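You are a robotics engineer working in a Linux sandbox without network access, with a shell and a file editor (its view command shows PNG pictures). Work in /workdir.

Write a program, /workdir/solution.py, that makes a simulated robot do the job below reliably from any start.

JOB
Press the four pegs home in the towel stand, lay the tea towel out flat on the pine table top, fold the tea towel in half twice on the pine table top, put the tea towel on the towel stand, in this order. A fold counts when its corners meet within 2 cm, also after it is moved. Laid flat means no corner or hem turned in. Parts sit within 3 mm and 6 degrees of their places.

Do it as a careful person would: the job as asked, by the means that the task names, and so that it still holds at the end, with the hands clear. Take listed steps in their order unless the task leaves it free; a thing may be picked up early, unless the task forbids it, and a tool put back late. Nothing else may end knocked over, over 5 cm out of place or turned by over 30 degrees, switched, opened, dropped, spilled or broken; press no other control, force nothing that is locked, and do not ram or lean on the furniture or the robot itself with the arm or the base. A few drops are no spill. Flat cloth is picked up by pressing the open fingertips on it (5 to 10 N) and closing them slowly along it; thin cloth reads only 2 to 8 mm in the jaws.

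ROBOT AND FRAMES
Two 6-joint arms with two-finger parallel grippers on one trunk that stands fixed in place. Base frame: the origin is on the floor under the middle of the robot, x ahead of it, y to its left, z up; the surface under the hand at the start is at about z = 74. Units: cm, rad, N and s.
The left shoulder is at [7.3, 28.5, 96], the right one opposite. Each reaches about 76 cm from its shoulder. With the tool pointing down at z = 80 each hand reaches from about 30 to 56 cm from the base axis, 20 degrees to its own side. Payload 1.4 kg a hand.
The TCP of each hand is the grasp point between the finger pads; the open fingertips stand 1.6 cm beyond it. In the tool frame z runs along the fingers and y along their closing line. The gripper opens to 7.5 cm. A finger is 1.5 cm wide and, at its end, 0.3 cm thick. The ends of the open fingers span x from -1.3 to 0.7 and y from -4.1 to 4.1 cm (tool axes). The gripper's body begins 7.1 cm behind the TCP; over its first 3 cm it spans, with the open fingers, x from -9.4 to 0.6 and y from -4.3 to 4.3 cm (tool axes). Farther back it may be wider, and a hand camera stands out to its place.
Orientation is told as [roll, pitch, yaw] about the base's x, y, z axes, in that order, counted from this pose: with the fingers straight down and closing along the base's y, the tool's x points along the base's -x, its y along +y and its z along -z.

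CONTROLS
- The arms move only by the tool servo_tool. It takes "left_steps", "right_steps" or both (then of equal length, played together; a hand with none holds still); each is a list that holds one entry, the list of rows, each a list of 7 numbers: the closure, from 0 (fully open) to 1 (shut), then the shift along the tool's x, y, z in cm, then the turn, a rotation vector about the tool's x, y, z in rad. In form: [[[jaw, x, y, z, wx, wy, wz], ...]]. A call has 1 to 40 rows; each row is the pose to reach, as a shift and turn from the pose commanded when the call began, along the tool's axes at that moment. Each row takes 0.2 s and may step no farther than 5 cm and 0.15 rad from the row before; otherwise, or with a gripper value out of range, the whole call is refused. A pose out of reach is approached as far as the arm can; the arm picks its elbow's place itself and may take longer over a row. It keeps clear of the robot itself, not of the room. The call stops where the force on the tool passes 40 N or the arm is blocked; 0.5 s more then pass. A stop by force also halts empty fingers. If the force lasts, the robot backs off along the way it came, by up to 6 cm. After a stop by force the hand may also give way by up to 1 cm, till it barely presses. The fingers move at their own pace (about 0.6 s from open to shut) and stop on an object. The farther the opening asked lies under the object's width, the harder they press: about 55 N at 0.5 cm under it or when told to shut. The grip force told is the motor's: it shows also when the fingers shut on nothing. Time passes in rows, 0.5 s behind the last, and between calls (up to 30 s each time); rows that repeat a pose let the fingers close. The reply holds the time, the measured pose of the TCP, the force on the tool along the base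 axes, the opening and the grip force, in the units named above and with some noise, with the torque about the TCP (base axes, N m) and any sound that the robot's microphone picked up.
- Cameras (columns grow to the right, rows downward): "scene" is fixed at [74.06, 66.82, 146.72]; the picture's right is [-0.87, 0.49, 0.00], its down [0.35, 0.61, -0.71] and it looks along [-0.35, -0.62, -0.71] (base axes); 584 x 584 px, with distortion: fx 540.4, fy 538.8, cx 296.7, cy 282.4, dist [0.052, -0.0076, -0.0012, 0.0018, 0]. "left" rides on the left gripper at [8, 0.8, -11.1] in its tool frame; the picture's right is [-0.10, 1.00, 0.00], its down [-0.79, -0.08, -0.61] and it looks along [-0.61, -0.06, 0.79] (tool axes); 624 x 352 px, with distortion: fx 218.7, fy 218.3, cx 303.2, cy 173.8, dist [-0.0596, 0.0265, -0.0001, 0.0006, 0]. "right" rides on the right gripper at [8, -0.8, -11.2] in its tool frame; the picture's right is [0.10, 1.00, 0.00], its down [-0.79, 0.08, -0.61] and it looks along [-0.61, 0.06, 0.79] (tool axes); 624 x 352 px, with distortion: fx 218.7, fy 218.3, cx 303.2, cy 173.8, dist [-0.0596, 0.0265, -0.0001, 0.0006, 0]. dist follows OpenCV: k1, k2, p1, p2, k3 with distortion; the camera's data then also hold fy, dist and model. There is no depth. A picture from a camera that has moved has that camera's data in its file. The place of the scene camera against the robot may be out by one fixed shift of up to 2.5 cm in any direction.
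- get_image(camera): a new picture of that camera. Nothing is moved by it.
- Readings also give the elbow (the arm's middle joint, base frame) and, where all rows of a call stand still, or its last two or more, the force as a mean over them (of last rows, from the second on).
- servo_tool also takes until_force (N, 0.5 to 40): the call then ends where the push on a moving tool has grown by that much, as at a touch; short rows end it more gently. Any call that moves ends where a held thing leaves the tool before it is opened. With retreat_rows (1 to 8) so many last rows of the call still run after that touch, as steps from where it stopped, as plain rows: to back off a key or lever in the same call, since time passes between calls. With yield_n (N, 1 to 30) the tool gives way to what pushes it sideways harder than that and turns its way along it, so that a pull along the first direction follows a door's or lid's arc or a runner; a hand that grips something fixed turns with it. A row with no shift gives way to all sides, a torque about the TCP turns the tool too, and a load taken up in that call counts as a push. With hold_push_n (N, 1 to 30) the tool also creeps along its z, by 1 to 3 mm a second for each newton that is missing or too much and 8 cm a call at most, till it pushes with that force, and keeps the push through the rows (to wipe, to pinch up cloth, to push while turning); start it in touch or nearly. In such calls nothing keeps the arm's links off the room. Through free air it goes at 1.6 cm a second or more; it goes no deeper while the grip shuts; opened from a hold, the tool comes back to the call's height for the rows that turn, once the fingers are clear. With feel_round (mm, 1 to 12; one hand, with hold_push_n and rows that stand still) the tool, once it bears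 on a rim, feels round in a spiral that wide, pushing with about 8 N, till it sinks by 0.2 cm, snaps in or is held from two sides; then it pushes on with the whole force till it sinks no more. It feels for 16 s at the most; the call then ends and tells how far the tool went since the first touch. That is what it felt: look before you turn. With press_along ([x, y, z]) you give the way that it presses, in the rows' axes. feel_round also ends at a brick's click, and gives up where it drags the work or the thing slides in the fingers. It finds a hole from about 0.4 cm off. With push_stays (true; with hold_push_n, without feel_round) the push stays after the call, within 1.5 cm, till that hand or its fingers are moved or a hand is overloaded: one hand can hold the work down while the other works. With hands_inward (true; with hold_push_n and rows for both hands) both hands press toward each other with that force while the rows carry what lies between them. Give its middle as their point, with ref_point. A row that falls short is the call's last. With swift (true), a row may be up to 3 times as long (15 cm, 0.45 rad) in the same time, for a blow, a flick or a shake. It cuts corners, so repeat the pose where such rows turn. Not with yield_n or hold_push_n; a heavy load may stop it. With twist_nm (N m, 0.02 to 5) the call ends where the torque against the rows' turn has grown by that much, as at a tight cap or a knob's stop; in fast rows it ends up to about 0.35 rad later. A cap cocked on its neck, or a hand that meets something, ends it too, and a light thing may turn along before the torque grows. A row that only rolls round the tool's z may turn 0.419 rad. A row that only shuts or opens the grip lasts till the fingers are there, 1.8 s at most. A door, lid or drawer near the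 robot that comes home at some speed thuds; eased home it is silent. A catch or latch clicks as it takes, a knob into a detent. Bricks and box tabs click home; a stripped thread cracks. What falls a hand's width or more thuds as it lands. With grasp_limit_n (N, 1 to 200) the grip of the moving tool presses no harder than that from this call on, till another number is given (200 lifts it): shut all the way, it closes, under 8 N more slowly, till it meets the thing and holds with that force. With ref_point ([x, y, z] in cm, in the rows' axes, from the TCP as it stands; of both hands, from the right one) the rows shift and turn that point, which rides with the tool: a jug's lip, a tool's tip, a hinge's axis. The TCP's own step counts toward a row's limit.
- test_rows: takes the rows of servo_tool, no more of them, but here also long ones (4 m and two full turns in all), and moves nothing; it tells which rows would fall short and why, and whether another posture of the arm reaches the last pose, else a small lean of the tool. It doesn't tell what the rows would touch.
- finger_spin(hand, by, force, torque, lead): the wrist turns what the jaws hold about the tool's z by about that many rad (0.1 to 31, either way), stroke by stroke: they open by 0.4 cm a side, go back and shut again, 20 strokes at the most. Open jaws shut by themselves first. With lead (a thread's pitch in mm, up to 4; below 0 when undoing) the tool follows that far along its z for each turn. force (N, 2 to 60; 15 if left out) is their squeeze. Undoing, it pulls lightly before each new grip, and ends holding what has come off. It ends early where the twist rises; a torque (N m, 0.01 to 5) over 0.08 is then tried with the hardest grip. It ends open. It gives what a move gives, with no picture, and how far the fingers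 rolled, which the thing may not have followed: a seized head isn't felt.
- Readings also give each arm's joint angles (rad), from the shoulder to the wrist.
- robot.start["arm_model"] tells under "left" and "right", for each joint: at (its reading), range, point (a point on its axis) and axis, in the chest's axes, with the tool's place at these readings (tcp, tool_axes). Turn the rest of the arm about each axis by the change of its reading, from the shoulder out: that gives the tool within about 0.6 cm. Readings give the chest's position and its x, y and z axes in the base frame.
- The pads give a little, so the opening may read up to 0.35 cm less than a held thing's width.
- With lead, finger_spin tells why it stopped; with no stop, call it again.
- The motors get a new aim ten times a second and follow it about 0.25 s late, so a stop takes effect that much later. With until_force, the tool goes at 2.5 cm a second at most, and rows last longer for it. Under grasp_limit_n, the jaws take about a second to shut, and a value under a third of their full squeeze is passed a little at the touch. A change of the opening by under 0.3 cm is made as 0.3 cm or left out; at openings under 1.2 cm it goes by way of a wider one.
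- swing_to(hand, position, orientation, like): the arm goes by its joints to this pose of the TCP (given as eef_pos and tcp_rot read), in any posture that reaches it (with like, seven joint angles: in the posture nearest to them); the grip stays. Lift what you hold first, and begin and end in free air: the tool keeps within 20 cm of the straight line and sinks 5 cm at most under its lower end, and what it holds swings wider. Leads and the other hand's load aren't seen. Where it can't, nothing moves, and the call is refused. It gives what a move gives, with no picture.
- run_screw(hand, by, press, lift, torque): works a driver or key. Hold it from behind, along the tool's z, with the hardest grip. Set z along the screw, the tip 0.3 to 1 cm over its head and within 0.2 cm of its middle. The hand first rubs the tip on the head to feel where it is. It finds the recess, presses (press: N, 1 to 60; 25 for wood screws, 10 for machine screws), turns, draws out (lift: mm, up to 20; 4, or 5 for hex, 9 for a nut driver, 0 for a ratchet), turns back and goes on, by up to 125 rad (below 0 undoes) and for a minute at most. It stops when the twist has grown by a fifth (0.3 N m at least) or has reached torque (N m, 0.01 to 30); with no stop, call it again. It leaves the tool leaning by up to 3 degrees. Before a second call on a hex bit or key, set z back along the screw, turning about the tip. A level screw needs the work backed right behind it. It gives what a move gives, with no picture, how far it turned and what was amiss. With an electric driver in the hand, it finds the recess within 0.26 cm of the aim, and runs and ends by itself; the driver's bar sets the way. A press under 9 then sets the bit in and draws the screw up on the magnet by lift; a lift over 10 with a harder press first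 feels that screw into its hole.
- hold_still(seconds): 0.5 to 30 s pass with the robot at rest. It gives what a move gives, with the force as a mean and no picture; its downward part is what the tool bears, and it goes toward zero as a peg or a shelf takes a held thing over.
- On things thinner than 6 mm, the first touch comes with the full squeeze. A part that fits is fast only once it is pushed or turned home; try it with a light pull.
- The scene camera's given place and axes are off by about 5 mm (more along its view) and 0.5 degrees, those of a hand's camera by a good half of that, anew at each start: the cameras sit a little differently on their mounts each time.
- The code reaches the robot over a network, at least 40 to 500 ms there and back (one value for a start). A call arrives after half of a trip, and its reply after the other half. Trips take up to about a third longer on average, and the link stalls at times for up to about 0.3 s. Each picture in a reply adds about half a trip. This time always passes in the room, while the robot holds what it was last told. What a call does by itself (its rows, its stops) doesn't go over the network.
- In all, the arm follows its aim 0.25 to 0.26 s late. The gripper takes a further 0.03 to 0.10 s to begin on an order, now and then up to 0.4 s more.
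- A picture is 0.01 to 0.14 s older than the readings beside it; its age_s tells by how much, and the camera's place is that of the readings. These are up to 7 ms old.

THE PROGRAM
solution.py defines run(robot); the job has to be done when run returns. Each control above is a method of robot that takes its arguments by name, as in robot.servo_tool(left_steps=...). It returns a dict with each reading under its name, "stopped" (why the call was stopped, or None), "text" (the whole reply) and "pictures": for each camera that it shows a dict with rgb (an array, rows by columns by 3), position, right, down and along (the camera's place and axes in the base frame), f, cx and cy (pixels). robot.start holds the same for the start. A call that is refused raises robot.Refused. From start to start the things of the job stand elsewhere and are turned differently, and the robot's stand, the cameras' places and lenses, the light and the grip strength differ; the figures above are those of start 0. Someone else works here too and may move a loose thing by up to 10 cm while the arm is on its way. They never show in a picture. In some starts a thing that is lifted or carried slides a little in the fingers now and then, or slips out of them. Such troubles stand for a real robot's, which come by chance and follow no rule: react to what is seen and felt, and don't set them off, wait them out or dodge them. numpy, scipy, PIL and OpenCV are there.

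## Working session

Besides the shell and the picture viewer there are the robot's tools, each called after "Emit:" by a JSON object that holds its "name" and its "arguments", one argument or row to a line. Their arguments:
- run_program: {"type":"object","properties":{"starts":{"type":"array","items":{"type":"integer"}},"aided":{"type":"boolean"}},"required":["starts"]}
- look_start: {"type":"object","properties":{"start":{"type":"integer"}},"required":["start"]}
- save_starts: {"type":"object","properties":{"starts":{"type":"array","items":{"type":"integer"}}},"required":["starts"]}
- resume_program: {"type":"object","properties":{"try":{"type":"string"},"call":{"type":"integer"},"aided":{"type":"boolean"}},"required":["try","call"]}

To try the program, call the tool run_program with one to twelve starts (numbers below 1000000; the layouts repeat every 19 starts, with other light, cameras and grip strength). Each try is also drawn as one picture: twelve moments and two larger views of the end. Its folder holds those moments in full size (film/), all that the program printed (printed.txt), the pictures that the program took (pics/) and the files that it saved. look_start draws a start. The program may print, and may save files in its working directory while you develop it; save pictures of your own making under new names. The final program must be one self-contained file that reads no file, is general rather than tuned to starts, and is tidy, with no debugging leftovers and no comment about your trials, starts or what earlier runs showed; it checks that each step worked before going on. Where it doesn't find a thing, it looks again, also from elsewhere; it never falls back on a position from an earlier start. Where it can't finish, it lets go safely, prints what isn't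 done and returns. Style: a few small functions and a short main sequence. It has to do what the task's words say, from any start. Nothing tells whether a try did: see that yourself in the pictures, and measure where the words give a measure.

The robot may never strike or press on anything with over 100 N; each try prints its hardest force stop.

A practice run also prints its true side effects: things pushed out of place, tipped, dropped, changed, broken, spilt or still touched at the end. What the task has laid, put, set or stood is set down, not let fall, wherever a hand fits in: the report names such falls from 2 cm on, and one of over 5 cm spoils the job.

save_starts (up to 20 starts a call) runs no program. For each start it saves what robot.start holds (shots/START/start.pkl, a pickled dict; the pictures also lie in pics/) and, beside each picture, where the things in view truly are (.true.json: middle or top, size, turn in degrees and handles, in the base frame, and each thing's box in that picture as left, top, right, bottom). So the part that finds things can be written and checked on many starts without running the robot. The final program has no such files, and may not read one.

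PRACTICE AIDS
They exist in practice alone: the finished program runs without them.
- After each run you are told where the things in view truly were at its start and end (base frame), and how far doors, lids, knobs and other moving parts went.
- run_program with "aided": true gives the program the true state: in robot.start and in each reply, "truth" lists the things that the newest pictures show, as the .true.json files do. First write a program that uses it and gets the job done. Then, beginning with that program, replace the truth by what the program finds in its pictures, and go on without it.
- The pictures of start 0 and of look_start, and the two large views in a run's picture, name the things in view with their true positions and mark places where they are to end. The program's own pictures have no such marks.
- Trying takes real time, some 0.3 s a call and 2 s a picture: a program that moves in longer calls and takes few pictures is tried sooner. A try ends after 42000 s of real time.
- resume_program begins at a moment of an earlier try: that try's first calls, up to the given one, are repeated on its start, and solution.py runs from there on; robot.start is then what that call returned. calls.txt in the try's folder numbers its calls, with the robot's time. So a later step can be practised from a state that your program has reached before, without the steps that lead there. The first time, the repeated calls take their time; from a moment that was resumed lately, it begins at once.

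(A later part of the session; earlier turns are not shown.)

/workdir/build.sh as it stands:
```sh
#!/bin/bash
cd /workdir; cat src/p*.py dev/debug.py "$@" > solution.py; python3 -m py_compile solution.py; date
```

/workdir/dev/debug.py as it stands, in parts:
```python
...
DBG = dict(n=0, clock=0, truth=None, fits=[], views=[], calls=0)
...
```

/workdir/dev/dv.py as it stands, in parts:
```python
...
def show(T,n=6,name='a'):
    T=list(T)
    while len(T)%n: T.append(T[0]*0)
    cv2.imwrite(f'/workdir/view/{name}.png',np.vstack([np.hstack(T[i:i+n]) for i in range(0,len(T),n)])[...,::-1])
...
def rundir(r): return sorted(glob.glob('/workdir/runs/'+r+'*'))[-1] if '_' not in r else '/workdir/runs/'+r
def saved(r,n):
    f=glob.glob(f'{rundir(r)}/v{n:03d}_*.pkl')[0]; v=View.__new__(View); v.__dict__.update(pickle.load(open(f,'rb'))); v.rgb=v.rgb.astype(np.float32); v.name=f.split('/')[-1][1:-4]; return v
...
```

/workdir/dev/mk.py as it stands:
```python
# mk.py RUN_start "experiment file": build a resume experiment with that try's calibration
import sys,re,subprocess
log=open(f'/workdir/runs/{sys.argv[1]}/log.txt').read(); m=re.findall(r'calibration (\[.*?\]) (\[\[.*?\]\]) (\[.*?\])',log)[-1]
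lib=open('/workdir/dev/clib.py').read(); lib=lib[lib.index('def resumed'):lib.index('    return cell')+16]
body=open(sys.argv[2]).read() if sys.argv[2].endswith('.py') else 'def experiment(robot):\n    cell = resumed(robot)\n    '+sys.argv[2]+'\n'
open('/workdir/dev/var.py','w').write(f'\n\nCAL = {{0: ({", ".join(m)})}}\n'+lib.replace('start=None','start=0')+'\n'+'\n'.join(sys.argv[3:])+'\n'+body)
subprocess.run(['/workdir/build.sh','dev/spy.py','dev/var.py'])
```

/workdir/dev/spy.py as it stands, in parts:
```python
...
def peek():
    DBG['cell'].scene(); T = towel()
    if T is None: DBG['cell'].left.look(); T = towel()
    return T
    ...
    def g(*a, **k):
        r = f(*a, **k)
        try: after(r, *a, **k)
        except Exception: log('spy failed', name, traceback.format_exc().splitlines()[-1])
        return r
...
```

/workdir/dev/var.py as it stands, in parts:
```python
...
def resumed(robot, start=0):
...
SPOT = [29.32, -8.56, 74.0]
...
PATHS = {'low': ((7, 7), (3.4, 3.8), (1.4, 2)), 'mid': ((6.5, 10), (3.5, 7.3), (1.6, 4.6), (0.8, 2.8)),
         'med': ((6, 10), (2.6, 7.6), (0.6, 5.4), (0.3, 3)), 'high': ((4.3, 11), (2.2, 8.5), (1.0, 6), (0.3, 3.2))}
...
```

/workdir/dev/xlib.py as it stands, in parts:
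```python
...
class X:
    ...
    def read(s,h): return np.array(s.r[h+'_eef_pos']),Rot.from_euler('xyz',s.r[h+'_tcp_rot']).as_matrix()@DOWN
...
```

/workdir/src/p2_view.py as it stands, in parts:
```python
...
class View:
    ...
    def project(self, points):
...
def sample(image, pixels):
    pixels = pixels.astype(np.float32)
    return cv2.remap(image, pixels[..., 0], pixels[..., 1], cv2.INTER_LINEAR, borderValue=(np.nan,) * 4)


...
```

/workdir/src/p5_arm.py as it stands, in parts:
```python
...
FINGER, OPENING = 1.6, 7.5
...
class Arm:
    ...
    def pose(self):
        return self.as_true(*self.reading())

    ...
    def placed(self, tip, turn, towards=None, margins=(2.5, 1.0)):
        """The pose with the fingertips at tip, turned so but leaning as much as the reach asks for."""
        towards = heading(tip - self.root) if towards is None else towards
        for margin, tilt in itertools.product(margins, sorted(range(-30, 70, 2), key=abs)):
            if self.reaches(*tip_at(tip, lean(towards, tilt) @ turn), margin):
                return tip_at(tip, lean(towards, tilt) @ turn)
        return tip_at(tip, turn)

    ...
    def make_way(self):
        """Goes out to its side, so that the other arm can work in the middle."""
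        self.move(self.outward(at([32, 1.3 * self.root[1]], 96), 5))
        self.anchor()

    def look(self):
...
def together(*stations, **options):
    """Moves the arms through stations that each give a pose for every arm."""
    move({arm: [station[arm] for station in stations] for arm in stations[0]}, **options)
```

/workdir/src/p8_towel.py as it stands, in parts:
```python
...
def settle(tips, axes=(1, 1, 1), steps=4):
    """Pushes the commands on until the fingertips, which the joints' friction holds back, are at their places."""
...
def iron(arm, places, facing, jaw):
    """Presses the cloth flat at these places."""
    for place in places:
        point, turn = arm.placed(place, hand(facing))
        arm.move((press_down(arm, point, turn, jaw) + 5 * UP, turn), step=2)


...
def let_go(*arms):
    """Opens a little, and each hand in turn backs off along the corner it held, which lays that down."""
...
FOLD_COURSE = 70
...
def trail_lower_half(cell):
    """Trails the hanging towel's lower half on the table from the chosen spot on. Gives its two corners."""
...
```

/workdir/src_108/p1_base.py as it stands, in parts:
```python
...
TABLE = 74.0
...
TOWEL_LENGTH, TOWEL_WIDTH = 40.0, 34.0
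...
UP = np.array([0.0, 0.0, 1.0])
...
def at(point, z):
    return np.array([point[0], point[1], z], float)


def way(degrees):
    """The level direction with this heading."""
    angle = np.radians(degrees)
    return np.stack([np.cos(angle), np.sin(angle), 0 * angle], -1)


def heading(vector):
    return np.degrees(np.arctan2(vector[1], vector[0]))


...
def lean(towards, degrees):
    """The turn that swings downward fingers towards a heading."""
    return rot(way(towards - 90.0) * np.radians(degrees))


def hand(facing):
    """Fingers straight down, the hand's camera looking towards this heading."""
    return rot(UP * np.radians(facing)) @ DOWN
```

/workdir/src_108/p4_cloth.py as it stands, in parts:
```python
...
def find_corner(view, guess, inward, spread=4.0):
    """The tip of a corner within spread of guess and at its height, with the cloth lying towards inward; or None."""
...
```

View /workdir/view/a.png

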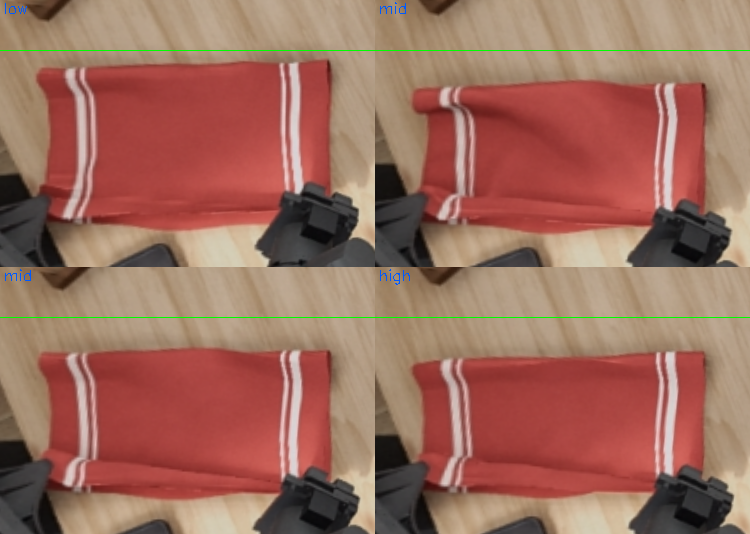

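```bash
cd /workdir; cat > dev/t1.py <<'E'
exec(open('/workdir/dev/dv.py').read())
print('start | crease from D/C (left,right) at look, close look, release, after, ironed | top z')
for f in sorted(glob.glob(f'/workdir/runs/114_start*/data.jsonl'))+sorted(glob.glob(f'/workdir/runs/108_start*/data.jsonl')):
    D=[json.loads(l) for l in open(f)]; r=f.split('/')[-2]; i=[k for k,d in enumerate(D) if d['kind']=='release']
    e=[d for d in D if d['kind']=='fold1']; it=[d for d in D if d['kind']=='iron1']
    if not e: continue
    n=D[i[0]]['n']; o=[]
    for m in (n-2,n-1,n,e[0]['n'],it[0]['n']):
        v=saved(r,m); t=[t for t in v.truth if t['name']=='tea towel']
        if not t: o.append('    -    '); continue
        t=t[0]; c=np.array(t['own_corners']); crs=heading(c[2]-c[3])+90; R=(np.array(t['corners'])-c[3])@np.array([way(crs),way(crs-90),UP]).T
        far=R[np.argsort(-R[:,0])[:2]]; far=far[np.argsort(far[:,1])]; o.append('%4.1f %4.1f (%3.1f %3.1f)'%(*far[:,0],*far[:,2]))
    print(r[9:],' | '.join(o),it[0]['AD'][0],it[0]['BC'][0])
E
python3 dev/t1.py
```

```text
start | crease from D/C (left,right) at look, close look, release, after, ironed | top z
132 20.3 19.7 (1.8 0.0) | 19.5 19.7 (1.8 0.0) | 18.5 19.7 (0.8 0.0) | 18.7 19.7 (2.0 0.0) | 19.1 19.8 (1.1 0.0) -0.22 1.01
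133 20.9 21.4 (1.6 0.0) | 17.7 19.6 (1.9 0.0) | 17.6 19.6 (1.8 0.3) | 18.5 19.7 (0.9 0.0) | 18.0 19.7 (1.5 0.0) -1.45 1.07
134 20.2 21.3 (0.7 0.2) | 17.8 19.5 (1.8 0.0) | 17.4 19.6 (2.2 0.4) | 18.5 19.6 (1.0 0.0) | 18.5 19.7 (0.0 0.0) -1.26 1.11
135 20.1 19.8 (1.0 0.2) | 18.6 19.7 (0.5 0.0) | 18.4 19.6 (1.0 0.1) | 18.5 19.7 (0.5 0.3) | 18.1 19.7 (1.2 0.3) -0.25 -0.22
137 19.9 18.1 (1.1 0.0) | 18.6 19.8 (0.3 0.0) | 18.5 19.5 (0.5 0.7) | 18.5 19.6 (0.4 0.7) | 18.1 19.6 (1.1 0.7) 0.64 -0.36
138 20.2 19.7 (0.8 0.0) | 18.9 19.7 (2.0 0.0) | 18.5 19.7 (0.7 0.0) | 18.5 19.7 (0.5 0.0) | 18.3 19.8 (1.0 0.0) 0.41 0.18
139 20.3 21.0 (0.7 1.1) | 18.1 19.7 (1.4 0.0) | 18.6 19.7 (0.6 0.0) | 18.6 19.7 (0.3 0.0) | 18.8 19.8 (1.1 0.0) -0.47 0.7
140 20.2 20.8 (0.3 1.2) | 16.3 19.2 (1.6 1.0) | 15.6 18.5 (2.0 1.6) | 16.0 18.4 (1.8 1.6) | 16.8 18.5 (0.3 1.6) 0.63 -1.14
142 20.3 19.8 (0.2 0.0) | 19.9 20.3 (1.2 1.5) | 18.6 19.7 (0.4 0.0) | 18.6 19.7 (0.3 0.0) | 19.1 19.9 (1.1 0.0) -0.32 0.38
143 20.3 19.8 (0.2 0.0) | 19.8 20.2 (1.4 1.6) | 18.6 19.8 (0.4 0.0) | 18.7 19.7 (1.9 0.0) | 19.4 19.7 (0.9 0.0) 0.23 0.79
119 19.5 18.6 (1.5 1.6) | 18.5 19.8 (0.5 0.0) | 18.5 19.7 (0.7 0.0) | 18.5 19.8 (0.6 0.0) | 19.1 19.8 (1.1 0.0) 0.66 0.18
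121 19.9 21.1 (0.5 0.9) | 17.3 19.7 (2.2 0.0) | 17.4 19.6 (2.0 0.2) | 18.5 19.7 (0.7 0.0) | 18.5 19.7 (1.3 0.0) 0.24 0.54
122 19.4 19.0 (1.6 1.3) | 18.6 19.7 (0.2 0.0) | 18.6 19.8 (0.4 0.0) | 18.6 19.8 (0.3 0.0) | 18.3 19.8 (1.1 0.0) 0.54 0.28
123 20.1 19.8 (0.3 0.0) | 19.1 20.0 (1.9 1.6) | 18.6 19.6 (0.6 0.0) | 18.6 19.8 (0.6 0.0) | 18.6 19.8 (1.1 0.0) 1.35 0.73
124 19.4 19.7 (1.6 0.0) | 18.4 19.6 (1.0 0.0) | 18.5 19.6 (0.9 0.0) | 18.2 19.6 (1.4 0.0) | 18.4 19.7 (0.4 0.0) -1.99 1.44
125 20.0 20.1 (0.2 1.6) | 18.2 19.7 (1.2 0.0) | 17.8 19.6 (1.9 0.0) | 18.7 19.7 (2.1 0.0) | 19.2 19.8 (1.0 0.0) 0.14 1.23
126 20.0 19.8 (0.8 0.0) | 18.5 20.0 (0.4 1.6) | 18.6 19.7 (0.7 0.0) | 18.5 19.7 (0.5 0.0) | 18.6 19.8 (1.1 0.0) 0.22 0.78
127 20.2 21.1 (0.3 1.0) | 19.4 19.7 (1.8 0.0) | 18.4 19.7 (0.7 0.0) | 18.9 19.6 (1.9 0.0) | 19.4 19.8 (0.9 0.0) 0.25 0.78
130 20.2 19.7 (0.1 0.0) | 19.3 20.2 (2.0 1.6) | 19.0 19.7 (2.0 0.0) | 19.0 19.7 (1.9 0.0) | 19.3 19.7 (0.8 0.0) 0.2 1.68
```

```bash
cd /workdir; cat > dev/t2.py <<'E'
exec(open('/workdir/dev/dv.py').read())
r=rundir(sys.argv[1]).split('/')[-1]
for d in map(json.loads,open(f'/workdir/runs/{r}/data.jsonl')):
    if d['kind']!='arc': continue
    n=d['n']; o=[]
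    for m in (n-4,n-3,n):
        v=saved(r,m); t=[t for t in v.truth if t['name']=='tea towel']
        if not t: o.append('    -    '); continue
        t=t[0]; c=np.array(t['own_corners']); crs=heading(c[2]-c[3])+90; M=np.array([way(crs),way(crs-90),UP]).T; R=(np.array(t['corners'])-c[3])@M
        far=R[np.argsort(-R[:,0])[:2]]; far=far[np.argsort(far[:,1])]; o.append('%4.1f %4.1f (%3.1f %3.1f)'%(*far[:,0],*far[:,2])+' A %4.1f %4.1f B %4.1f %4.1f'%(*((c[0]-c[3])@M)[[0,2]],*((c[1]-c[2])@M)[[0,2]]))
    print(d['name'].ljust(4),' | '.join(o))
E
python3 dev/t2.py 115; python3 - <<'E'
exec(open('/workdir/dev/dv.py').read())
v=saved('115_start141',12); print([t for t in v.truth if t['name']=='tea towel'])
E
```

```text
low  20.2 19.9 (0.5 0.0) A 13.9 13.5 B 13.3 13.6 | 16.7 18.1 (0.9 0.0) A  3.0  3.4 B  4.1  3.8 | 17.2 18.1 (2.2 0.0) A  1.7  3.3 B  3.5  3.1
mid  20.3 20.1 (0.4 1.6) A 14.8 13.4 B 14.0 13.3 | 15.9 16.5 (1.8 1.6) A  3.3  4.2 B  1.2  4.6 | 15.7 16.4 (2.0 1.6) A  2.4  3.2 B  0.6  3.0
med  21.6 22.6 (1.2 1.1) A 14.8 13.2 B 13.6 13.1 | 16.0 16.5 (1.8 0.0) A  2.8  4.4 B  0.5  4.6 | 16.0 16.3 (1.7 0.0) A  2.5  3.1 B  0.2  2.8
high 20.3 21.4 (0.3 0.0) A 14.6 13.3 B 13.9 13.1 | 15.1 16.4 (0.5 0.0) A  2.8  4.5 B  0.4  4.9 | 14.8 16.4 (0.4 0.0) A  1.7  3.1 B  0.2  2.7
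low  20.1 21.4 (0.5 0.6) A 14.1 13.3 B 13.9 13.3 | 18.1 19.4 (1.4 0.6) A  3.5  3.3 B  2.5  3.7 | 18.4 19.4 (1.0 1.1) A  2.2  3.2 B  2.4  3.2
mid  20.1 20.8 (0.5 1.3) A 13.8 13.1 B 13.9 13.3 | 16.5 16.5 (1.3 0.0) A  3.3  4.1 B  0.8  4.6 | 16.3 16.4 (1.4 0.0) A  2.4  3.1 B  0.2  3.2
med  20.3 21.3 (0.4 0.7) A 14.6 13.1 B 13.8 13.5 | 15.4 16.4 (2.0 0.0) A  2.8  4.3 B  0.2  4.8 | 14.8 16.5 (0.3 0.0) A  1.9  3.0 B  0.2  2.8
high 20.2 20.2 (0.3 1.6) A 14.4 13.0 B 13.6 13.2 | 15.1 16.4 (0.4 0.0) A  2.8  4.5 B  0.1  5.0 | 14.9 16.5 (0.4 0.0) A  2.1  3.0 B  0.4  3.1
low  20.2 20.5 (0.3 1.4) A 14.4 13.1 B 13.3 13.2 | 16.7 18.0 (1.0 0.0) A  3.4  3.2 B  2.4  3.8 | 16.6 18.0 (1.1 0.2) A  1.8  3.0 B  1.9  3.2
mid  20.1 21.1 (0.2 0.9) A 14.2 13.1 B 13.4 13.4 | 16.5 16.3 (1.1 0.0) A  3.2  4.0 B  0.8  4.7 | 16.4 16.4 (1.1 0.0) A  2.2  3.0 B  0.3  3.1
med  20.2 21.2 (0.3 0.5) A 14.8 13.1 B 13.5 13.4 | 15.5 16.3 (1.9 0.0) A  2.7  4.3 B  0.4  4.9 | 15.1 16.4 (1.9 0.0) A  2.3  2.9 B -0.0  3.2
high 20.1 21.1 (0.2 0.8) A 13.9 13.1 B 13.4 13.5 | 15.0 16.4 (1.9 0.0) A  2.8  4.4 B  0.2  5.0 | 14.9 16.4 (2.0 0.0) A  2.3  3.0 B -0.2  2.9
[{'name': 'tea towel', 'centre': [48.8, -9.0, 74.5], 'corners': [[61.5, -21.8, 74.1], [67.8, -6.7, 75.7], [36.4, 4.7, 76.1], [29.9, -9.6, 74.1]], 'top_z': 77.3, 'own_corners': [[31.6, -7.7, 77.3], [60.2, -20.7, 77.1], [61.5, -21.8, 74.1], [29.9, -9.6, 74.1]], 'lies_open': 0.45}]
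```

```bash
cd /workdir; python3 - <<'E'
exec(open('/workdir/dev/dv.py').read())
T=[]
for r,ns in (('114_start141',(115,116,117,118,119)),('114_start137',(116,117,118,119,120))):
  for m in ns:
    v=saved(r,m); t=[t for t in v.truth if t['name']=='tea towel'][0]
    c=np.array(t['own_corners']); crs=heading(c[2]-c[3])+90; M=np.array([way(crs),way(crs-90),UP]).T; R=(np.array(t['corners'])-c[3])@M
    tip=v.pose[0]+FINGER*v.pose[1][:,2]
    print(r,m,v.name,R.round(1).tolist(),'A',((c[0]-c[3])@M).round(1),'B',((c[1]-c[3])@M).round(1),'tip',((tip-c[3])@M).round(1),'centre',((np.array(t['centre'])-c[3])@M).round(1))
    if m in ns[:3]: T.append(cv2.resize(v.rgb.astype(np.uint8),(468,264)))
show(T,3)
E
```

```text
114_start141 115 115_left [[0.0, 33.9, 0.0], [19.7, 34.1, 0.0], [20.0, 0.2, 0.2], [0.0, 0.0, 0.0]] A [13.1  1.5 13.4] B [13.9 29.5 12.8] tip [13.   1.3 11.5] centre [12.  16.6  2.1]
114_start141 116 116_right [[0.0, 33.9, 0.0], [19.7, 34.1, 0.0], [20.0, 0.2, 0.2], [0.0, 0.0, 0.0]] A [13.1  1.5 13.4] B [13.9 29.5 12.8] tip [14.8 29.6 11.3] centre [12.  16.6  2.1]
114_start141 117 117_right [[0.0, 33.9, 0.0], [18.0, 34.2, 0.0], [17.2, 0.6, 2.3], [0.0, 0.0, 0.0]] A [3.2 0.9 3.7] B [ 4.1 31.4  3.6] tip [ 4.6 31.3  2. ] centre [ 9.1 17.2  0.5]
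114_start141 118 118_right [[-0.0, 33.9, 0.0], [18.2, 34.1, 1.6], [17.2, 0.6, 2.1], [0.0, 0.0, 0.0]] A [1.3 0.8 3.8] B [ 5.2 33.4  3.3] tip [ 4.8 32.7  1.7] centre [ 8.9 17.4  0.5]
114_start141 119 119_left [[-0.0, 33.9, 0.0], [18.2, 34.1, 1.6], [17.2, 0.7, 2.1], [0.0, 0.0, 0.0]] A [1.3 0.8 3.8] B [ 5.2 33.4  3.3] tip [1.5 1.6 2.3] centre [ 8.9 17.4  0.5]
114_start137 116 116_left [[-0.0, 33.9, 0.0], [18.1, 34.2, 0.0], [19.9, 0.1, 1.1], [0.0, 0.0, 0.0]] A [12.5  1.2 13.6] B [10.  28.2 13. ] tip [12.3  0.7 11.6] centre [11.2 16.5  2.3]
114_start137 117 117_right [[-0.0, 33.9, 0.0], [18.1, 34.2, 0.0], [19.9, 0.1, 1.1], [0.0, 0.0, 0.0]] A [12.5  1.2 13.6] B [10.  28.2 13. ] tip [10.8 29.  11.7] centre [11.2 16.5  2.3]
114_start137 118 118_right [[-0.0, 33.9, 0.0], [19.8, 34.1, 0.0], [18.6, 0.3, 0.3], [0.0, 0.0, 0.0]] A [4.8 0.8 3.7] B [ 1.4 32.4  3.2] tip [ 2.8 32.7  2. ] centre [ 9.7 17.   0.3]
114_start137 119 119_right [[-0.0, 34.0, 0.0], [19.5, 34.3, 0.7], [18.5, 0.5, 0.5], [0.0, 0.0, 0.0]] A [3.1 0.6 3.1] B [ 0.2 32.9  2.9] tip [ 1.6 33.1  1.7] centre [ 9.3 17.1  0.3]
114_start137 120 120_left [[-0.0, 34.0, 0.0], [19.5, 34.3, 0.7], [18.5, 0.5, 0.5], [0.0, 0.0, 0.0]] A [3.1 0.6 3.1] B [ 0.2 32.9  2.9] tip [3.4 0.9 1.6] centre [ 9.3 17.1  0.3]
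```

View /workdir/view/a.png

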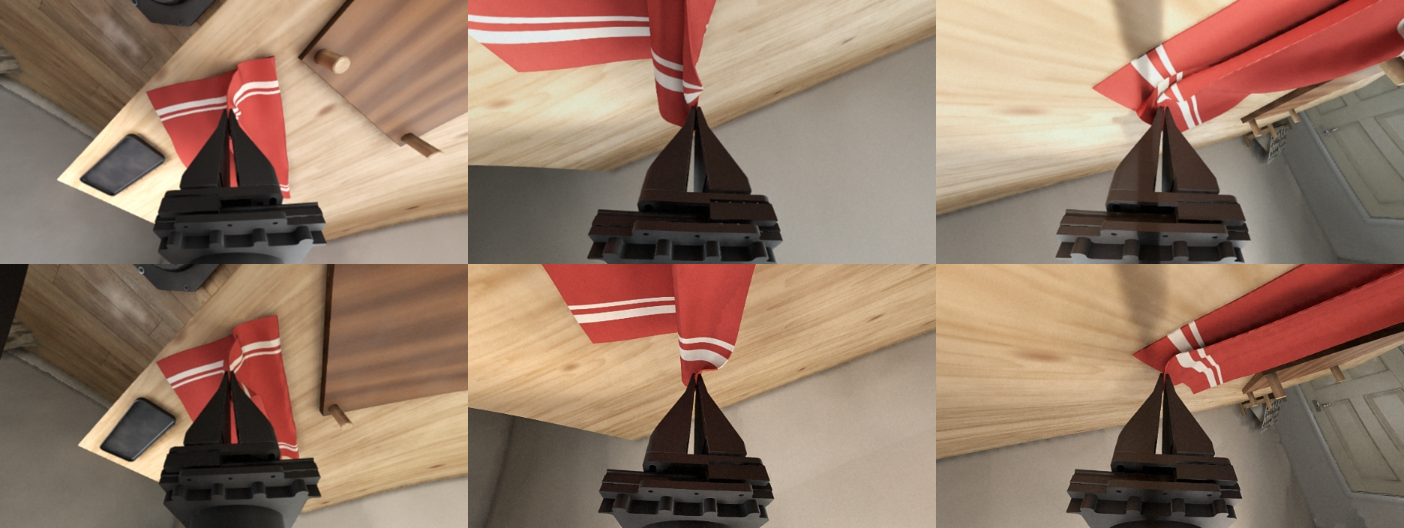

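```bash
cd /workdir; cat > dev/arc2.py <<'E'
def state(tag):
    T = peek(); c = np.array(T['own_corners']); crs = heading(c[2] - c[3]) + 90; M = np.array([way(crs), way(crs - 90), UP]).T; R = (np.array(T['corners']) - c[3]) @ M
    far = R[np.argsort(-R[:, 0])[:2]]; far = far[np.argsort(far[:, 1])]
    if tag == 'look': DBG['c0'] = c
    cell = DBG['cell']; f = lambda v: ' '.join('%5.1f' % x for x in v)
    log('S', str(tag).ljust(12), 'crease', f(far[:, 0]), 'A', f((c[0] - c[3]) @ M), 'B', f((c[1] - c[3]) @ M), 'drag', f((c - DBG['c0'])[[3, 2]] @ M[:, 0]), 'mid', f(((np.array(T['centre']) - c[3]) @ M)[[0, 2]]))
def experiment(robot):
    cell = resumed(robot); left, right = cell.left, cell.right
    cell.spot = np.array(SPOT)
    for path in PATHS:
        near, far = trail_lower_half(cell)
        state('look')
        course, tips = heading(far - near) + 90, {}
        for arm, corner, diagonal, d in ((right, far + 0.7 * way(course - 90) - 0.35 * way(course), course + 45, 1.35),
                                      (left, near + 2.0 * way(course), course - 45, 1.45)):
            tips[arm] = (corner + (d + 0.3) * way(diagonal), lean(diagonal, 31) @ hand(diagonal - 92))
        places = lambda a, h: {arm: at(tip, TABLE + h) + a * way(course) for arm, (tip, _) in tips.items()}
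        poses = lambda a, h: {arm: arm.placed(tip, tips[arm][1], margins=[2.3, 1.0]) for arm, tip in places(a, h).items()}
        for p in path:
            together(poses(*p), step=1.5); state(p)
        settle(places(0, 1.8), steps=5); state('end')
        together(poses(6, 10), poses(14, 20), step=2)
E
python3 dev/mk.py 114_start141 dev/arc2.py "SPOT = [29.32, -8.56, 74.0]" "PATHS = [((12,11),(9,10.5),(6.5,10),(3.5,7.3),(1.6,4.6),(0.2,1.7)), ((12,11),(9.5,9),(7,7),(3.4,3.8),(1.4,2),(0.5,1.7)), ((12,10),(9,7.5),(6,5.5),(3,4),(0.5,3),(0,1.7)), ((12,11),(9,9),(6,7),(3,5),(0.5,3.3),(0,1.7))]"
```

```text
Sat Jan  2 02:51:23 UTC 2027
```

Emit:
{"name": "resume_program", "arguments": {
  "try": "114_start141",
  "call": 448,
  "aided": true
}}

```text
start 141: the program ran to its end; ended at 686 s after 105 calls; force stops 0; side effects: tea towel is still touched; picture: runs/116_start141/film.png
truly, at the start (base frame, cm): towel stand middle [50.2, 30.3, 74.8], turned -72.0 degrees; pine peg middle [37.4, -20.1, 77.4], turned -91.0 degrees; pine peg middle [37.3, -25.3, 77.4], turned -91.0 degrees; pine peg middle [37.3, -30.5, 77.4], turned -91.0 degrees; pine peg middle [37.2, -35.7, 77.4], turned -91.0 degrees; tea towel middle [58.4, -30.1, 75.2], its own corners [[44.1, -16.2, 74.1], [46.0, -40.5, 74.1], [71.2, -42.8, 74.1], [70.9, -19.5, 74.1]], 48% lying open; pine table top top [69.5, 40.0, 74.0], turned -90.0 degrees; towel stand top [50.2, 30.3, 75.7], turned -72.0 degrees; peg tray middle [37.3, -27.9, 74.6], turned -91.0 degrees
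truly, at the end (base frame, cm): towel stand middle [50.0, 30.2, 74.8], turned -73.0 degrees; pine peg middle [34.7, 38.2, 77.5], turned -9.0 degrees; pine peg middle [58.0, 45.5, 77.5], turned -5.0 degrees; pine peg middle [65.3, 22.2, 77.5], turned -17.0 degrees; pine peg middle [41.9, 14.9, 77.5], turned -17.0 degrees; tea towel middle [50.2, -4.4, 80.2], its own corners [[36.1, 4.8, 95.5], [63.4, -7.9, 94.6], [60.8, -22.4, 74.1], [29.7, -8.9, 74.1]], 49% lying open; pine table top top [69.5, 40.0, 74.0], turned -90.0 degrees; towel stand top [50.0, 30.2, 75.7], turned -73.0 degrees; peg tray middle [37.3, -27.9, 74.6], turned -91.0 degrees
real s 390
```

```bash
cd /workdir; grep -E ' S |!!|Trace|Error' runs/116*/log.txt | cut -c12-170
```

```text
3 S look         crease  20.2  19.9 A  14.2   1.5  13.4 B  13.6  29.6  13.1 drag   0.0   0.0 mid  12.3   2.2
p4 S (12, 11)     crease  18.4  21.4 A  14.3   1.0  12.4 B  12.0  31.3  12.3 drag   0.0   0.0 mid  12.0   2.4
p5 S (9, 10.5)    crease  18.2  19.8 A  11.1   1.0  12.0 B   8.9  31.3  11.0 drag   0.0   0.0 mid  10.7   2.1
p6 S (6.5, 10)    crease  16.9  19.1 A   8.7   1.1  11.6 B   6.6  31.4  10.7 drag   0.0   0.0 mid   9.6   2.0
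p7 S (3.5, 7.3)   crease  16.4  18.0 A   5.8   1.2   8.8 B   3.7  31.6   8.9 drag   0.0   0.0 mid   8.4   1.5
p8 S (1.6, 4.6)   crease  16.0  17.0 A   4.1   1.2   6.0 B   2.0  31.6   6.4 drag   0.0   0.0 mid   7.7   0.9
p9 S (0.2, 1.7)   crease  15.3  16.5 A   2.8   1.3   3.7 B   1.0  31.6   3.7 drag   0.1  -0.4 mid   7.4   0.5
p10 S end          crease  15.2  16.4 A   2.3   1.0   3.1 B   0.9  32.4   3.3 drag   0.1  -0.4 mid   7.3   0.4
p13 S look         crease  20.3  21.1 A  14.8   2.1  13.5 B  13.7  30.1  13.1 drag   0.0   0.0 mid  12.5   2.2
p14 S (12, 11)     crease  19.0  21.4 A  14.2   1.0  12.4 B  12.0  31.2  12.2 drag   0.1   0.0 mid  12.0   2.4
p15 S (9.5, 9)     crease  18.5  20.6 A  11.7   1.1  10.6 B   9.6  31.4  10.5 drag   0.1   0.0 mid  11.2   1.9
p16 S (7, 7)       crease  18.4  19.7 A   9.1   1.1   8.5 B   7.0  31.5   8.4 drag   0.1   0.0 mid  10.1   1.3
p17 S (3.4, 3.8)   crease  17.1  18.1 A   5.6   1.0   5.3 B   3.9  31.5   5.4 drag   0.2  -0.4 mid   9.0   0.8
p18 S (1.4, 2)     crease  16.4  18.0 A   3.3   0.9   3.5 B   3.2  31.5   3.8 drag   0.6  -1.5 mid   8.6   0.6
p19 S (0.5, 1.7)   crease  16.4  18.1 A   2.4   1.0   3.1 B   2.7  31.5   3.3 drag   0.6  -1.8 mid   8.6   0.5
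p20 S end          crease  16.4  18.0 A   1.9   0.7   3.2 B   2.5  32.1   3.0 drag   0.6  -2.4 mid   8.4   0.5
p23 S look         crease  20.3  21.0 A  14.6   2.3  13.3 B  13.5  30.3  13.1 drag   0.0   0.0 mid  12.3   2.1
p24 S (12, 10)     crease  20.0  21.4 A  14.2   1.0  11.4 B  11.9  31.2  11.3 drag   0.0   0.0 mid  12.1   2.0
p25 S (9, 7.5)     crease  19.6  20.3 A  11.2   1.0   9.1 B   9.0  31.3   8.7 drag   0.0   0.0 mid  11.1   1.4
p26 S (6, 5.5)     crease  18.2  19.3 A   8.3   1.1   7.0 B   6.1  31.4   7.0 drag   0.0   0.0 mid  10.0   1.1
p27 S (3, 4)       crease  16.0  18.1 A   5.1   1.0   5.4 B   3.5  31.7   5.7 drag   0.2  -0.3 mid   8.9   0.9
p28 S (0.5, 3)     crease  14.9  17.4 A   2.5   1.0   4.2 B   2.1  31.6   4.6 drag   0.4  -1.5 mid   8.2   0.8
p29 S (0, 1.7)     crease  14.9  17.2 A   2.3   1.0   3.0 B   1.6  31.5   3.5 drag   0.4  -1.5 mid   8.1   0.6
p30 S end          crease  15.0  17.2 A   2.2   0.7   3.2 B   1.6  32.1   3.3 drag   0.3  -1.4 mid   8.0   0.6
p33 S look         crease  20.3  20.7 A  14.5   2.5  13.3 B  13.9  30.3  13.0 drag   0.0   0.0 mid  12.4   2.1
p34 S (12, 11)     crease  19.5  21.2 A  14.1   1.1  12.3 B  11.6  31.3  12.1 drag   0.0   0.0 mid  11.9   2.3
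p35 S (9, 9)       crease  18.5  19.8 A  11.2   1.2  10.6 B   8.9  31.4  10.5 drag   0.0  -0.1 mid  10.7   1.8
p36 S (6, 7)       crease  18.2  18.9 A   8.1   1.0   8.5 B   6.1  31.5   8.6 drag   0.0  -0.1 mid   9.8   1.3
p37 S (3, 5)       crease  16.4  18.0 A   5.1   1.1   6.3 B   3.1  31.6   6.5 drag   0.1  -0.1 mid   8.6   1.0
p38 S (0.5, 3.3)   crease  14.7  16.4 A   2.5   1.0   4.6 B   1.2  31.6   4.9 drag   0.3  -0.6 mid   7.7   0.8
p39 S (0, 1.7)     crease  14.6  16.3 A   2.0   1.0   3.2 B   0.7  31.6   3.5 drag   0.4  -0.7 mid   7.5   0.6
 p40 S end          crease  14.5  16.3 A   2.1   0.9   3.2 B   0.7  32.2   3.4 drag   0.4  -0.7 mid   7.5   0.6
```

```bash
cd /workdir; python3 dev/mk.py 114_start141 dev/arc2.py "SPOT = [29.32, -8.56, 74.0]" "PATHS = [((10,11.5),(7,7),(3.4,3.8),(1.4,2),(0.5,1.7)), ((8.5,11.5),(7,7),(3.4,3.8),(1.4,2),(0.5,1.7)), ((10,11.5),(7.5,7),(5,3.5),(3,2),(0.5,1.7)), ((10,11.5),(8,6),(6,2.5),(3,2),(0.5,1.7)), ((10,11.5),(6,7),(3,4),(1.4,2),(0.5,1.7))]"
```

```text
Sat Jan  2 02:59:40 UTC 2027
```

Emit:
{"name": "resume_program", "arguments": {
  "try": "114_start141",
  "call": 448,
  "aided": true
}}

```text
start 141: the program ran to its end; ended at 649 s after 74 calls; force stops 0; side effects: tea towel is still touched; picture: runs/117_start141/film.png
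truly, at the start (base frame, cm): towel stand middle [50.2, 30.3, 74.8], turned -72.0 degrees; pine peg middle [37.4, -20.1, 77.4], turned -91.0 degrees; pine peg middle [37.3, -25.3, 77.4], turned -91.0 degrees; pine peg middle [37.3, -30.5, 77.4], turned -91.0 degrees; pine peg middle [37.2, -35.7, 77.4], turned -91.0 degrees; tea towel middle [58.4, -30.1, 75.2], its own corners [[44.1, -16.2, 74.1], [46.0, -40.5, 74.1], [71.2, -42.8, 74.1], [70.9, -19.5, 74.1]], 48% lying open; pine table top top [69.5, 40.0, 74.0], turned -90.0 degrees; towel stand top [50.2, 30.3, 75.7], turned -72.0 degrees; peg tray middle [37.3, -27.9, 74.6], turned -91.0 degrees
truly, at the end (base frame, cm): towel stand middle [50.0, 30.2, 74.8], turned -73.0 degrees; pine peg middle [34.7, 38.2, 77.5], turned -9.0 degrees; pine peg middle [58.0, 45.5, 77.5], turned -5.0 degrees; pine peg middle [65.3, 22.2, 77.5], turned -17.0 degrees; pine peg middle [41.9, 14.9, 77.5], turned -17.0 degrees; tea towel middle [50.6, -10.1, 74.5], its own corners [[32.8, -8.0, 77.6], [61.8, -21.7, 77.3], [60.9, -25.8, 74.1], [31.2, -9.1, 74.1]], 50% lying open; pine table top top [69.5, 40.0, 74.0], turned -90.0 degrees; towel stand top [50.0, 30.2, 75.7], turned -73.0 degrees; peg tray middle [37.3, -27.9, 74.6], turned -91.0 degrees
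<run_path>.Trouble: right hand out of reach, approached as far as the arm can: row 1 (row 1: the arm is stretched; short by 1.1 cm and 0.035 rad)
real s 267
```

```bash
cd /workdir; grep -E ' S |!!|Trace|Error' runs/117*/log.txt | sed 's/.* S //' | cut -c1-170
```

```text
look         crease  20.2  19.9 A  14.2   1.5  13.4 B  13.6  29.6  13.1 drag   0.0   0.0 mid  12.3   2.2
(10, 11.5)   crease  17.5  20.0 A  12.2   1.1  12.8 B  10.0  31.3  12.7 drag   0.0   0.0 mid  10.9   2.6
(7, 7)       crease  17.5  19.8 A   9.4   1.1   8.6 B   7.3  31.4   8.7 drag   0.0   0.0 mid  10.0   1.3
(3.4, 3.8)   crease  16.6  18.1 A   5.7   1.2   5.3 B   3.7  31.7   5.3 drag   0.1  -0.1 mid   8.7   0.8
(1.4, 2)     crease  16.1  17.9 A   3.6   1.3   3.5 B   2.8  31.7   3.7 drag   0.2  -1.2 mid   8.3   0.5
(0.5, 1.7)   crease  16.1  18.0 A   2.6   1.2   3.1 B   2.8  31.7   3.6 drag   0.4  -2.0 mid   8.3   0.5
end          crease  16.0  18.1 A   1.8   0.9   3.2 B   2.8  32.3   3.5 drag   0.8  -2.8 mid   8.3   0.5
look         crease  20.3  19.8 A  14.5   1.9  13.4 B  13.7  30.0  13.3 drag   0.0   0.0 mid  12.2   2.2
(8.5, 11.5)  crease  16.9  19.4 A  10.8   1.1  12.6 B   8.4  31.5  12.8 drag   0.0   0.0 mid  10.2   2.6
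(7, 7)       crease  16.9  18.7 A   9.3   1.2   8.7 B   6.9  31.5   8.5 drag   0.0   0.0 mid   9.7   1.3
(3.4, 3.8)   crease  16.9  18.1 A   5.8   1.2   5.1 B   3.7  31.7   5.4 drag   0.0   0.0 mid   8.7   0.7
(1.4, 2)     crease  16.7  18.0 A   3.6   1.2   3.6 B   2.6  31.7   3.8 drag   0.1  -1.1 mid   8.3   0.5
(0.5, 1.7)   crease  16.6  18.0 A   2.7   1.1   3.1 B   2.1  31.6   3.2 drag   0.2  -1.3 mid   8.1   0.4
end          crease  16.6  17.9 A   1.9   0.8   3.3 B   2.0  32.1   3.0 drag   0.6  -2.0 mid   8.0   0.4
look         crease  20.2  20.9 A  14.1   1.9  13.3 B  14.0  30.1  13.3 drag   0.0   0.0 mid  12.4   2.2
(10, 11.5)   crease  17.8  19.8 A  12.1   1.0  12.7 B   9.9  31.4  12.8 drag   0.0   0.0 mid  10.9   2.5
(7.5, 7)     crease  17.9  19.5 A   9.8   1.1   8.6 B   7.4  31.5   8.7 drag   0.0   0.0 mid  10.1   1.3
(5, 3.5)     crease  17.9  18.8 A   7.4   1.0   5.0 B   5.1  31.5   5.1 drag   0.0   0.0 mid   9.4   0.6
(3, 2)       crease  17.5  18.0 A   5.3   1.2   3.7 B   3.9  31.7   3.8 drag   0.0  -0.7 mid   9.0   0.4
(0.5, 1.7)   crease  17.5  18.1 A   3.0   0.6   3.1 B   3.8  31.3   3.5 drag  -0.0  -3.0 mid   8.9   0.3
 646.6 c71 p26   !! right hand out of reach, approached as far as the arm can row 1 (row 1: the arm can't take that pose from this posture; short by 0.4 cm and 0.0 rad)
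 647.4 c72 p26   !! right hand out of reach, approached as far as the arm can row 1 (row 1: the arm is stretched; short by 2.1 cm and 0.052 rad)
 648.2 c73 p26   !! right hand out of reach, approached as far as the arm can row 1 (row 1: the arm is stretched; short by 1.3 cm and 0.035 rad)
 649.4 c74 p26   !! right hand out of reach, approached as far as the arm can row 1 (row 1: the arm is stretched; short by 1.1 cm and 0.035 rad)
 649.4 c74 p26 Traceback (most recent call last):
```

```bash
cd /workdir; cat > dev/arc3.py <<'E'
def state(tag):
    T = peek(); c = np.array(T['own_corners']); crs = heading(c[2] - c[3]) + 90; M = np.array([way(crs), way(crs - 90), UP]).T; R = (np.array(T['corners']) - c[3]) @ M
    far = R[np.argsort(-R[:, 0])[:2]]; far = far[np.argsort(far[:, 1])]
    if tag == 'look': DBG['c0'] = c
    cell = DBG['cell']; f = lambda v: ' '.join('%5.1f' % x for x in v)
    log('S', str(tag).ljust(12), 'crease', f(far[:, 0]), 'A', f((c[0] - c[3]) @ M), 'B', f((c[1] - c[2]) @ M), 'drag', f((c - DBG['c0'])[[3, 2]] @ M[:, 0]), 'mid', f(((np.array(T['centre']) - c[3]) @ M)[[0, 2]]), 'n', DBG['n'])
def experiment(robot):
    cell = resumed(robot); left, right = cell.left, cell.right
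    cell.spot = np.array(SPOT)
    near = find_corner(cell.left.look(), cell.spot + way(0), FOLD_COURSE - 45, 7)
    far = find_corner(cell.right.look(), near + TOWEL_WIDTH * way(FOLD_COURSE - 90), 115, 7)
    state('look')
    course, tips = heading(far - near) + 90, {}
    for arm, corner, diagonal, d in ((right, far + OUTW * way(course - 90) + BOFF * way(course), course + 45, DR),
                                  (left, near + AOFF * way(course), course - 45, DL)):
        tips[arm] = (corner + (d + 0.3) * way(diagonal), lean(diagonal, 31) @ hand(diagonal - 92))
    places = lambda a, h: {arm: at(tip, TABLE + h) + a * way(course) for arm, (tip, _) in tips.items()}
    poses = lambda a, h: {arm: arm.placed(tip, tips[arm][1], margins=[2.3, 1.0]) for arm, tip in places(a, h).items()}
    for p in PATH:
        together(poses(*p), step=1.5); state(p); left.look(); right.look()
    settle(places(0, 1.8), steps=2); state('end')
    let_go(right, left); state('free')
    crease = near + (TOWEL_LENGTH / 2 - 1.7) * way(course) + 0.2 * UP
    iron(left, [crease + d * way(course - 90) for d in (15, 9, 3.2)], course - 180, 0.6)
    left.make_way(); state('ironed')
E
python3 dev/mk.py 114_start141 dev/arc3.py "SPOT = [29.32, -8.56, 74.0]" "OUTW, BOFF, AOFF, DR, DL = 0.7, -0.35, 2.0, 1.2, 1.45" "PATH = ((7,7),(3.4,3.8),(1.4,2),(0.5,1.7))"
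```

```text
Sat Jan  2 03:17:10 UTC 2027
```

Emit:
{"name": "resume_program", "arguments": {
  "try": "114_start141",
  "call": 448,
  "aided": true
}}

```text
start 141: the program ran to its end; ended at 618 s after 56 calls; force stops 0; side effects: none; picture: runs/118_start141/film.png
truly, at the start (base frame, cm): towel stand middle [50.2, 30.3, 74.8], turned -72.0 degrees; pine peg middle [37.4, -20.1, 77.4], turned -91.0 degrees; pine peg middle [37.3, -25.3, 77.4], turned -91.0 degrees; pine peg middle [37.3, -30.5, 77.4], turned -91.0 degrees; pine peg middle [37.2, -35.7, 77.4], turned -91.0 degrees; tea towel middle [58.4, -30.1, 75.2], its own corners [[44.1, -16.2, 74.1], [46.0, -40.5, 74.1], [71.2, -42.8, 74.1], [70.9, -19.5, 74.1]], 48% lying open; pine table top top [69.5, 40.0, 74.0], turned -90.0 degrees; towel stand top [50.2, 30.3, 75.7], turned -72.0 degrees; peg tray middle [37.3, -27.9, 74.6], turned -91.0 degrees
truly, at the end (base frame, cm): towel stand middle [50.0, 30.2, 74.8], turned -73.0 degrees; pine peg middle [34.7, 38.2, 77.5], turned -9.0 degrees; pine peg middle [58.0, 45.5, 77.5], turned -5.0 degrees; pine peg middle [65.3, 22.2, 77.5], turned -17.0 degrees; pine peg middle [41.9, 14.9, 77.5], turned -17.0 degrees; tea towel middle [49.5, -8.3, 74.3], its own corners [[30.2, -9.0, 74.3], [59.3, -23.1, 74.3], [59.9, -24.4, 74.1], [30.4, -7.6, 74.1]], 52% lying open; pine table top top [69.5, 40.0, 74.0], turned -90.0 degrees; towel stand top [50.0, 30.2, 75.7], turned -73.0 degrees; peg tray middle [37.3, -27.9, 74.6], turned -91.0 degrees
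real s 144
```

```bash
cd /workdir; d=$(ls -d runs/*start141 | tail -1); echo $d; grep -E ' S |!!|Trace|Error' $d/log.txt | sed 's/.* S //' | cut -c1-170
cat > dev/t3.py <<'E'
exec(open('/workdir/dev/dv.py').read())
T=[]; r=sys.argv[1]
for l in open(rundir(r)+'/log.txt'):
    if ' S ' not in l: continue
    n=int(l.split()[-1]); v=saved(r,n); t=[t for t in v.truth if t['name']=='tea towel'][0]; c=np.array(t['own_corners']); crs=heading(c[2]-c[3])+90
    u,w=np.meshgrid(np.arange(-4,38,0.14),np.arange(24,-6,-0.14)); g=c[3]+u[...,None]*way(crs-90)+w[...,None]*way(crs); g[...,2]=74.3
    im=np.nan_to_num(sample(v.rgb,v.project(g))).astype(np.uint8).copy()
    cv2.putText(im,l.split(' S ')[1][:12],(3,13),0,0.5,(0,90,255),1); T.append(im)
show(T,4)
E
python3 dev/t3.py $(basename $d)
```

```text
runs/118_start141
look         crease  20.0  19.7 A  13.1   1.5  13.4 B  13.9  -4.4  12.9 drag   0.0   0.0 mid  12.0   2.1 n 3
(7, 7)       crease  18.4  19.8 A   9.3   1.1   8.4 B   7.2  -2.4   8.3 drag   0.0  -0.4 mid  10.3   1.3 n 4
(3.4, 3.8)   crease  17.4  18.2 A   5.5   0.9   5.3 B   4.6  -2.6   5.4 drag   0.3  -1.3 mid   9.3   0.8 n 7
(1.4, 2)     crease  17.2  18.0 A   3.1   0.9   3.4 B   4.2  -2.5   3.7 drag   0.7  -2.8 mid   9.0   0.5 n 10
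(0.5, 1.7)   crease  17.3  18.0 A   2.2   1.0   3.1 B   4.1  -2.3   3.5 drag   0.8  -3.6 mid   9.0   0.5 n 13
end          crease  17.8  18.1 A   1.6   0.8   3.0 B   3.9  -2.0   3.3 drag   0.8  -3.8 mid   8.9   0.4 n 16
free         crease  18.3  18.1 A  -0.7   0.5   0.4 B   1.4  -1.0   0.2 drag   0.8  -3.9 mid   8.9   0.2 n 20
ironed       crease  18.7  18.5 A  -1.3   0.5   0.2 B   0.8  -1.2   0.2 drag   0.6  -3.3 mid   8.8   0.2 n 21
```

View /workdir/view/a.png

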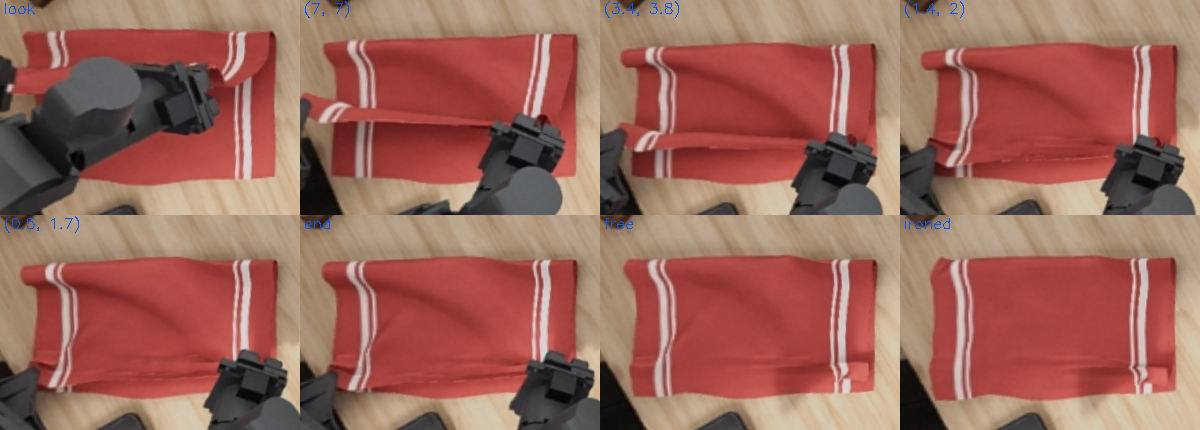

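```bash
cd /workdir; cat dev/tr.py
```

```text
exec(open('/workdir/dev/dv.py').read())
import re
E=[]
for run in sys.argv[1:]:
  for d in sorted(glob.glob(f'/workdir/runs/{run}_start*')):
    r=d.split('/')[-1]; F=pickle.load(open(d+'/fits.pk','rb')); last={}
    for n,o,m,x in F:
        if len(x)==3 and x[2]>70: last[n]=(m,x)
    for l in open(d+'/log.txt'):
        q=re.search(r' p(\d+) peg seen \S+ \S+ (\d+) \[true (\[.*?\]) tilt 0',l)
        if not q: continue
        n=int(q[1]); c=np.array(eval(q[3])); right=c[1]<-12
        if not right or not all(k in last for k in (n-2,n-1,n)): continue
        out=unit(at(c-[6,-30,0],0)); e=[(last[k][1]-c)@out for k in (n-2,n-1,n)]; E.append(e+[last[k][0] for k in (n-2,n-1,n)])
        if abs(e[2]-0.3)>0.6 or abs(e[0])>1.1: print(r,n,np.array(E[-1]))
E=np.array(E); print(len(E),'mean',E.mean(0),'std',E.std(0)); print(np.corrcoef(E[:,:3].T)); m=np.median(E[:,:3],1); print('median',m.mean(),m.std(),m.min(),m.max())
```

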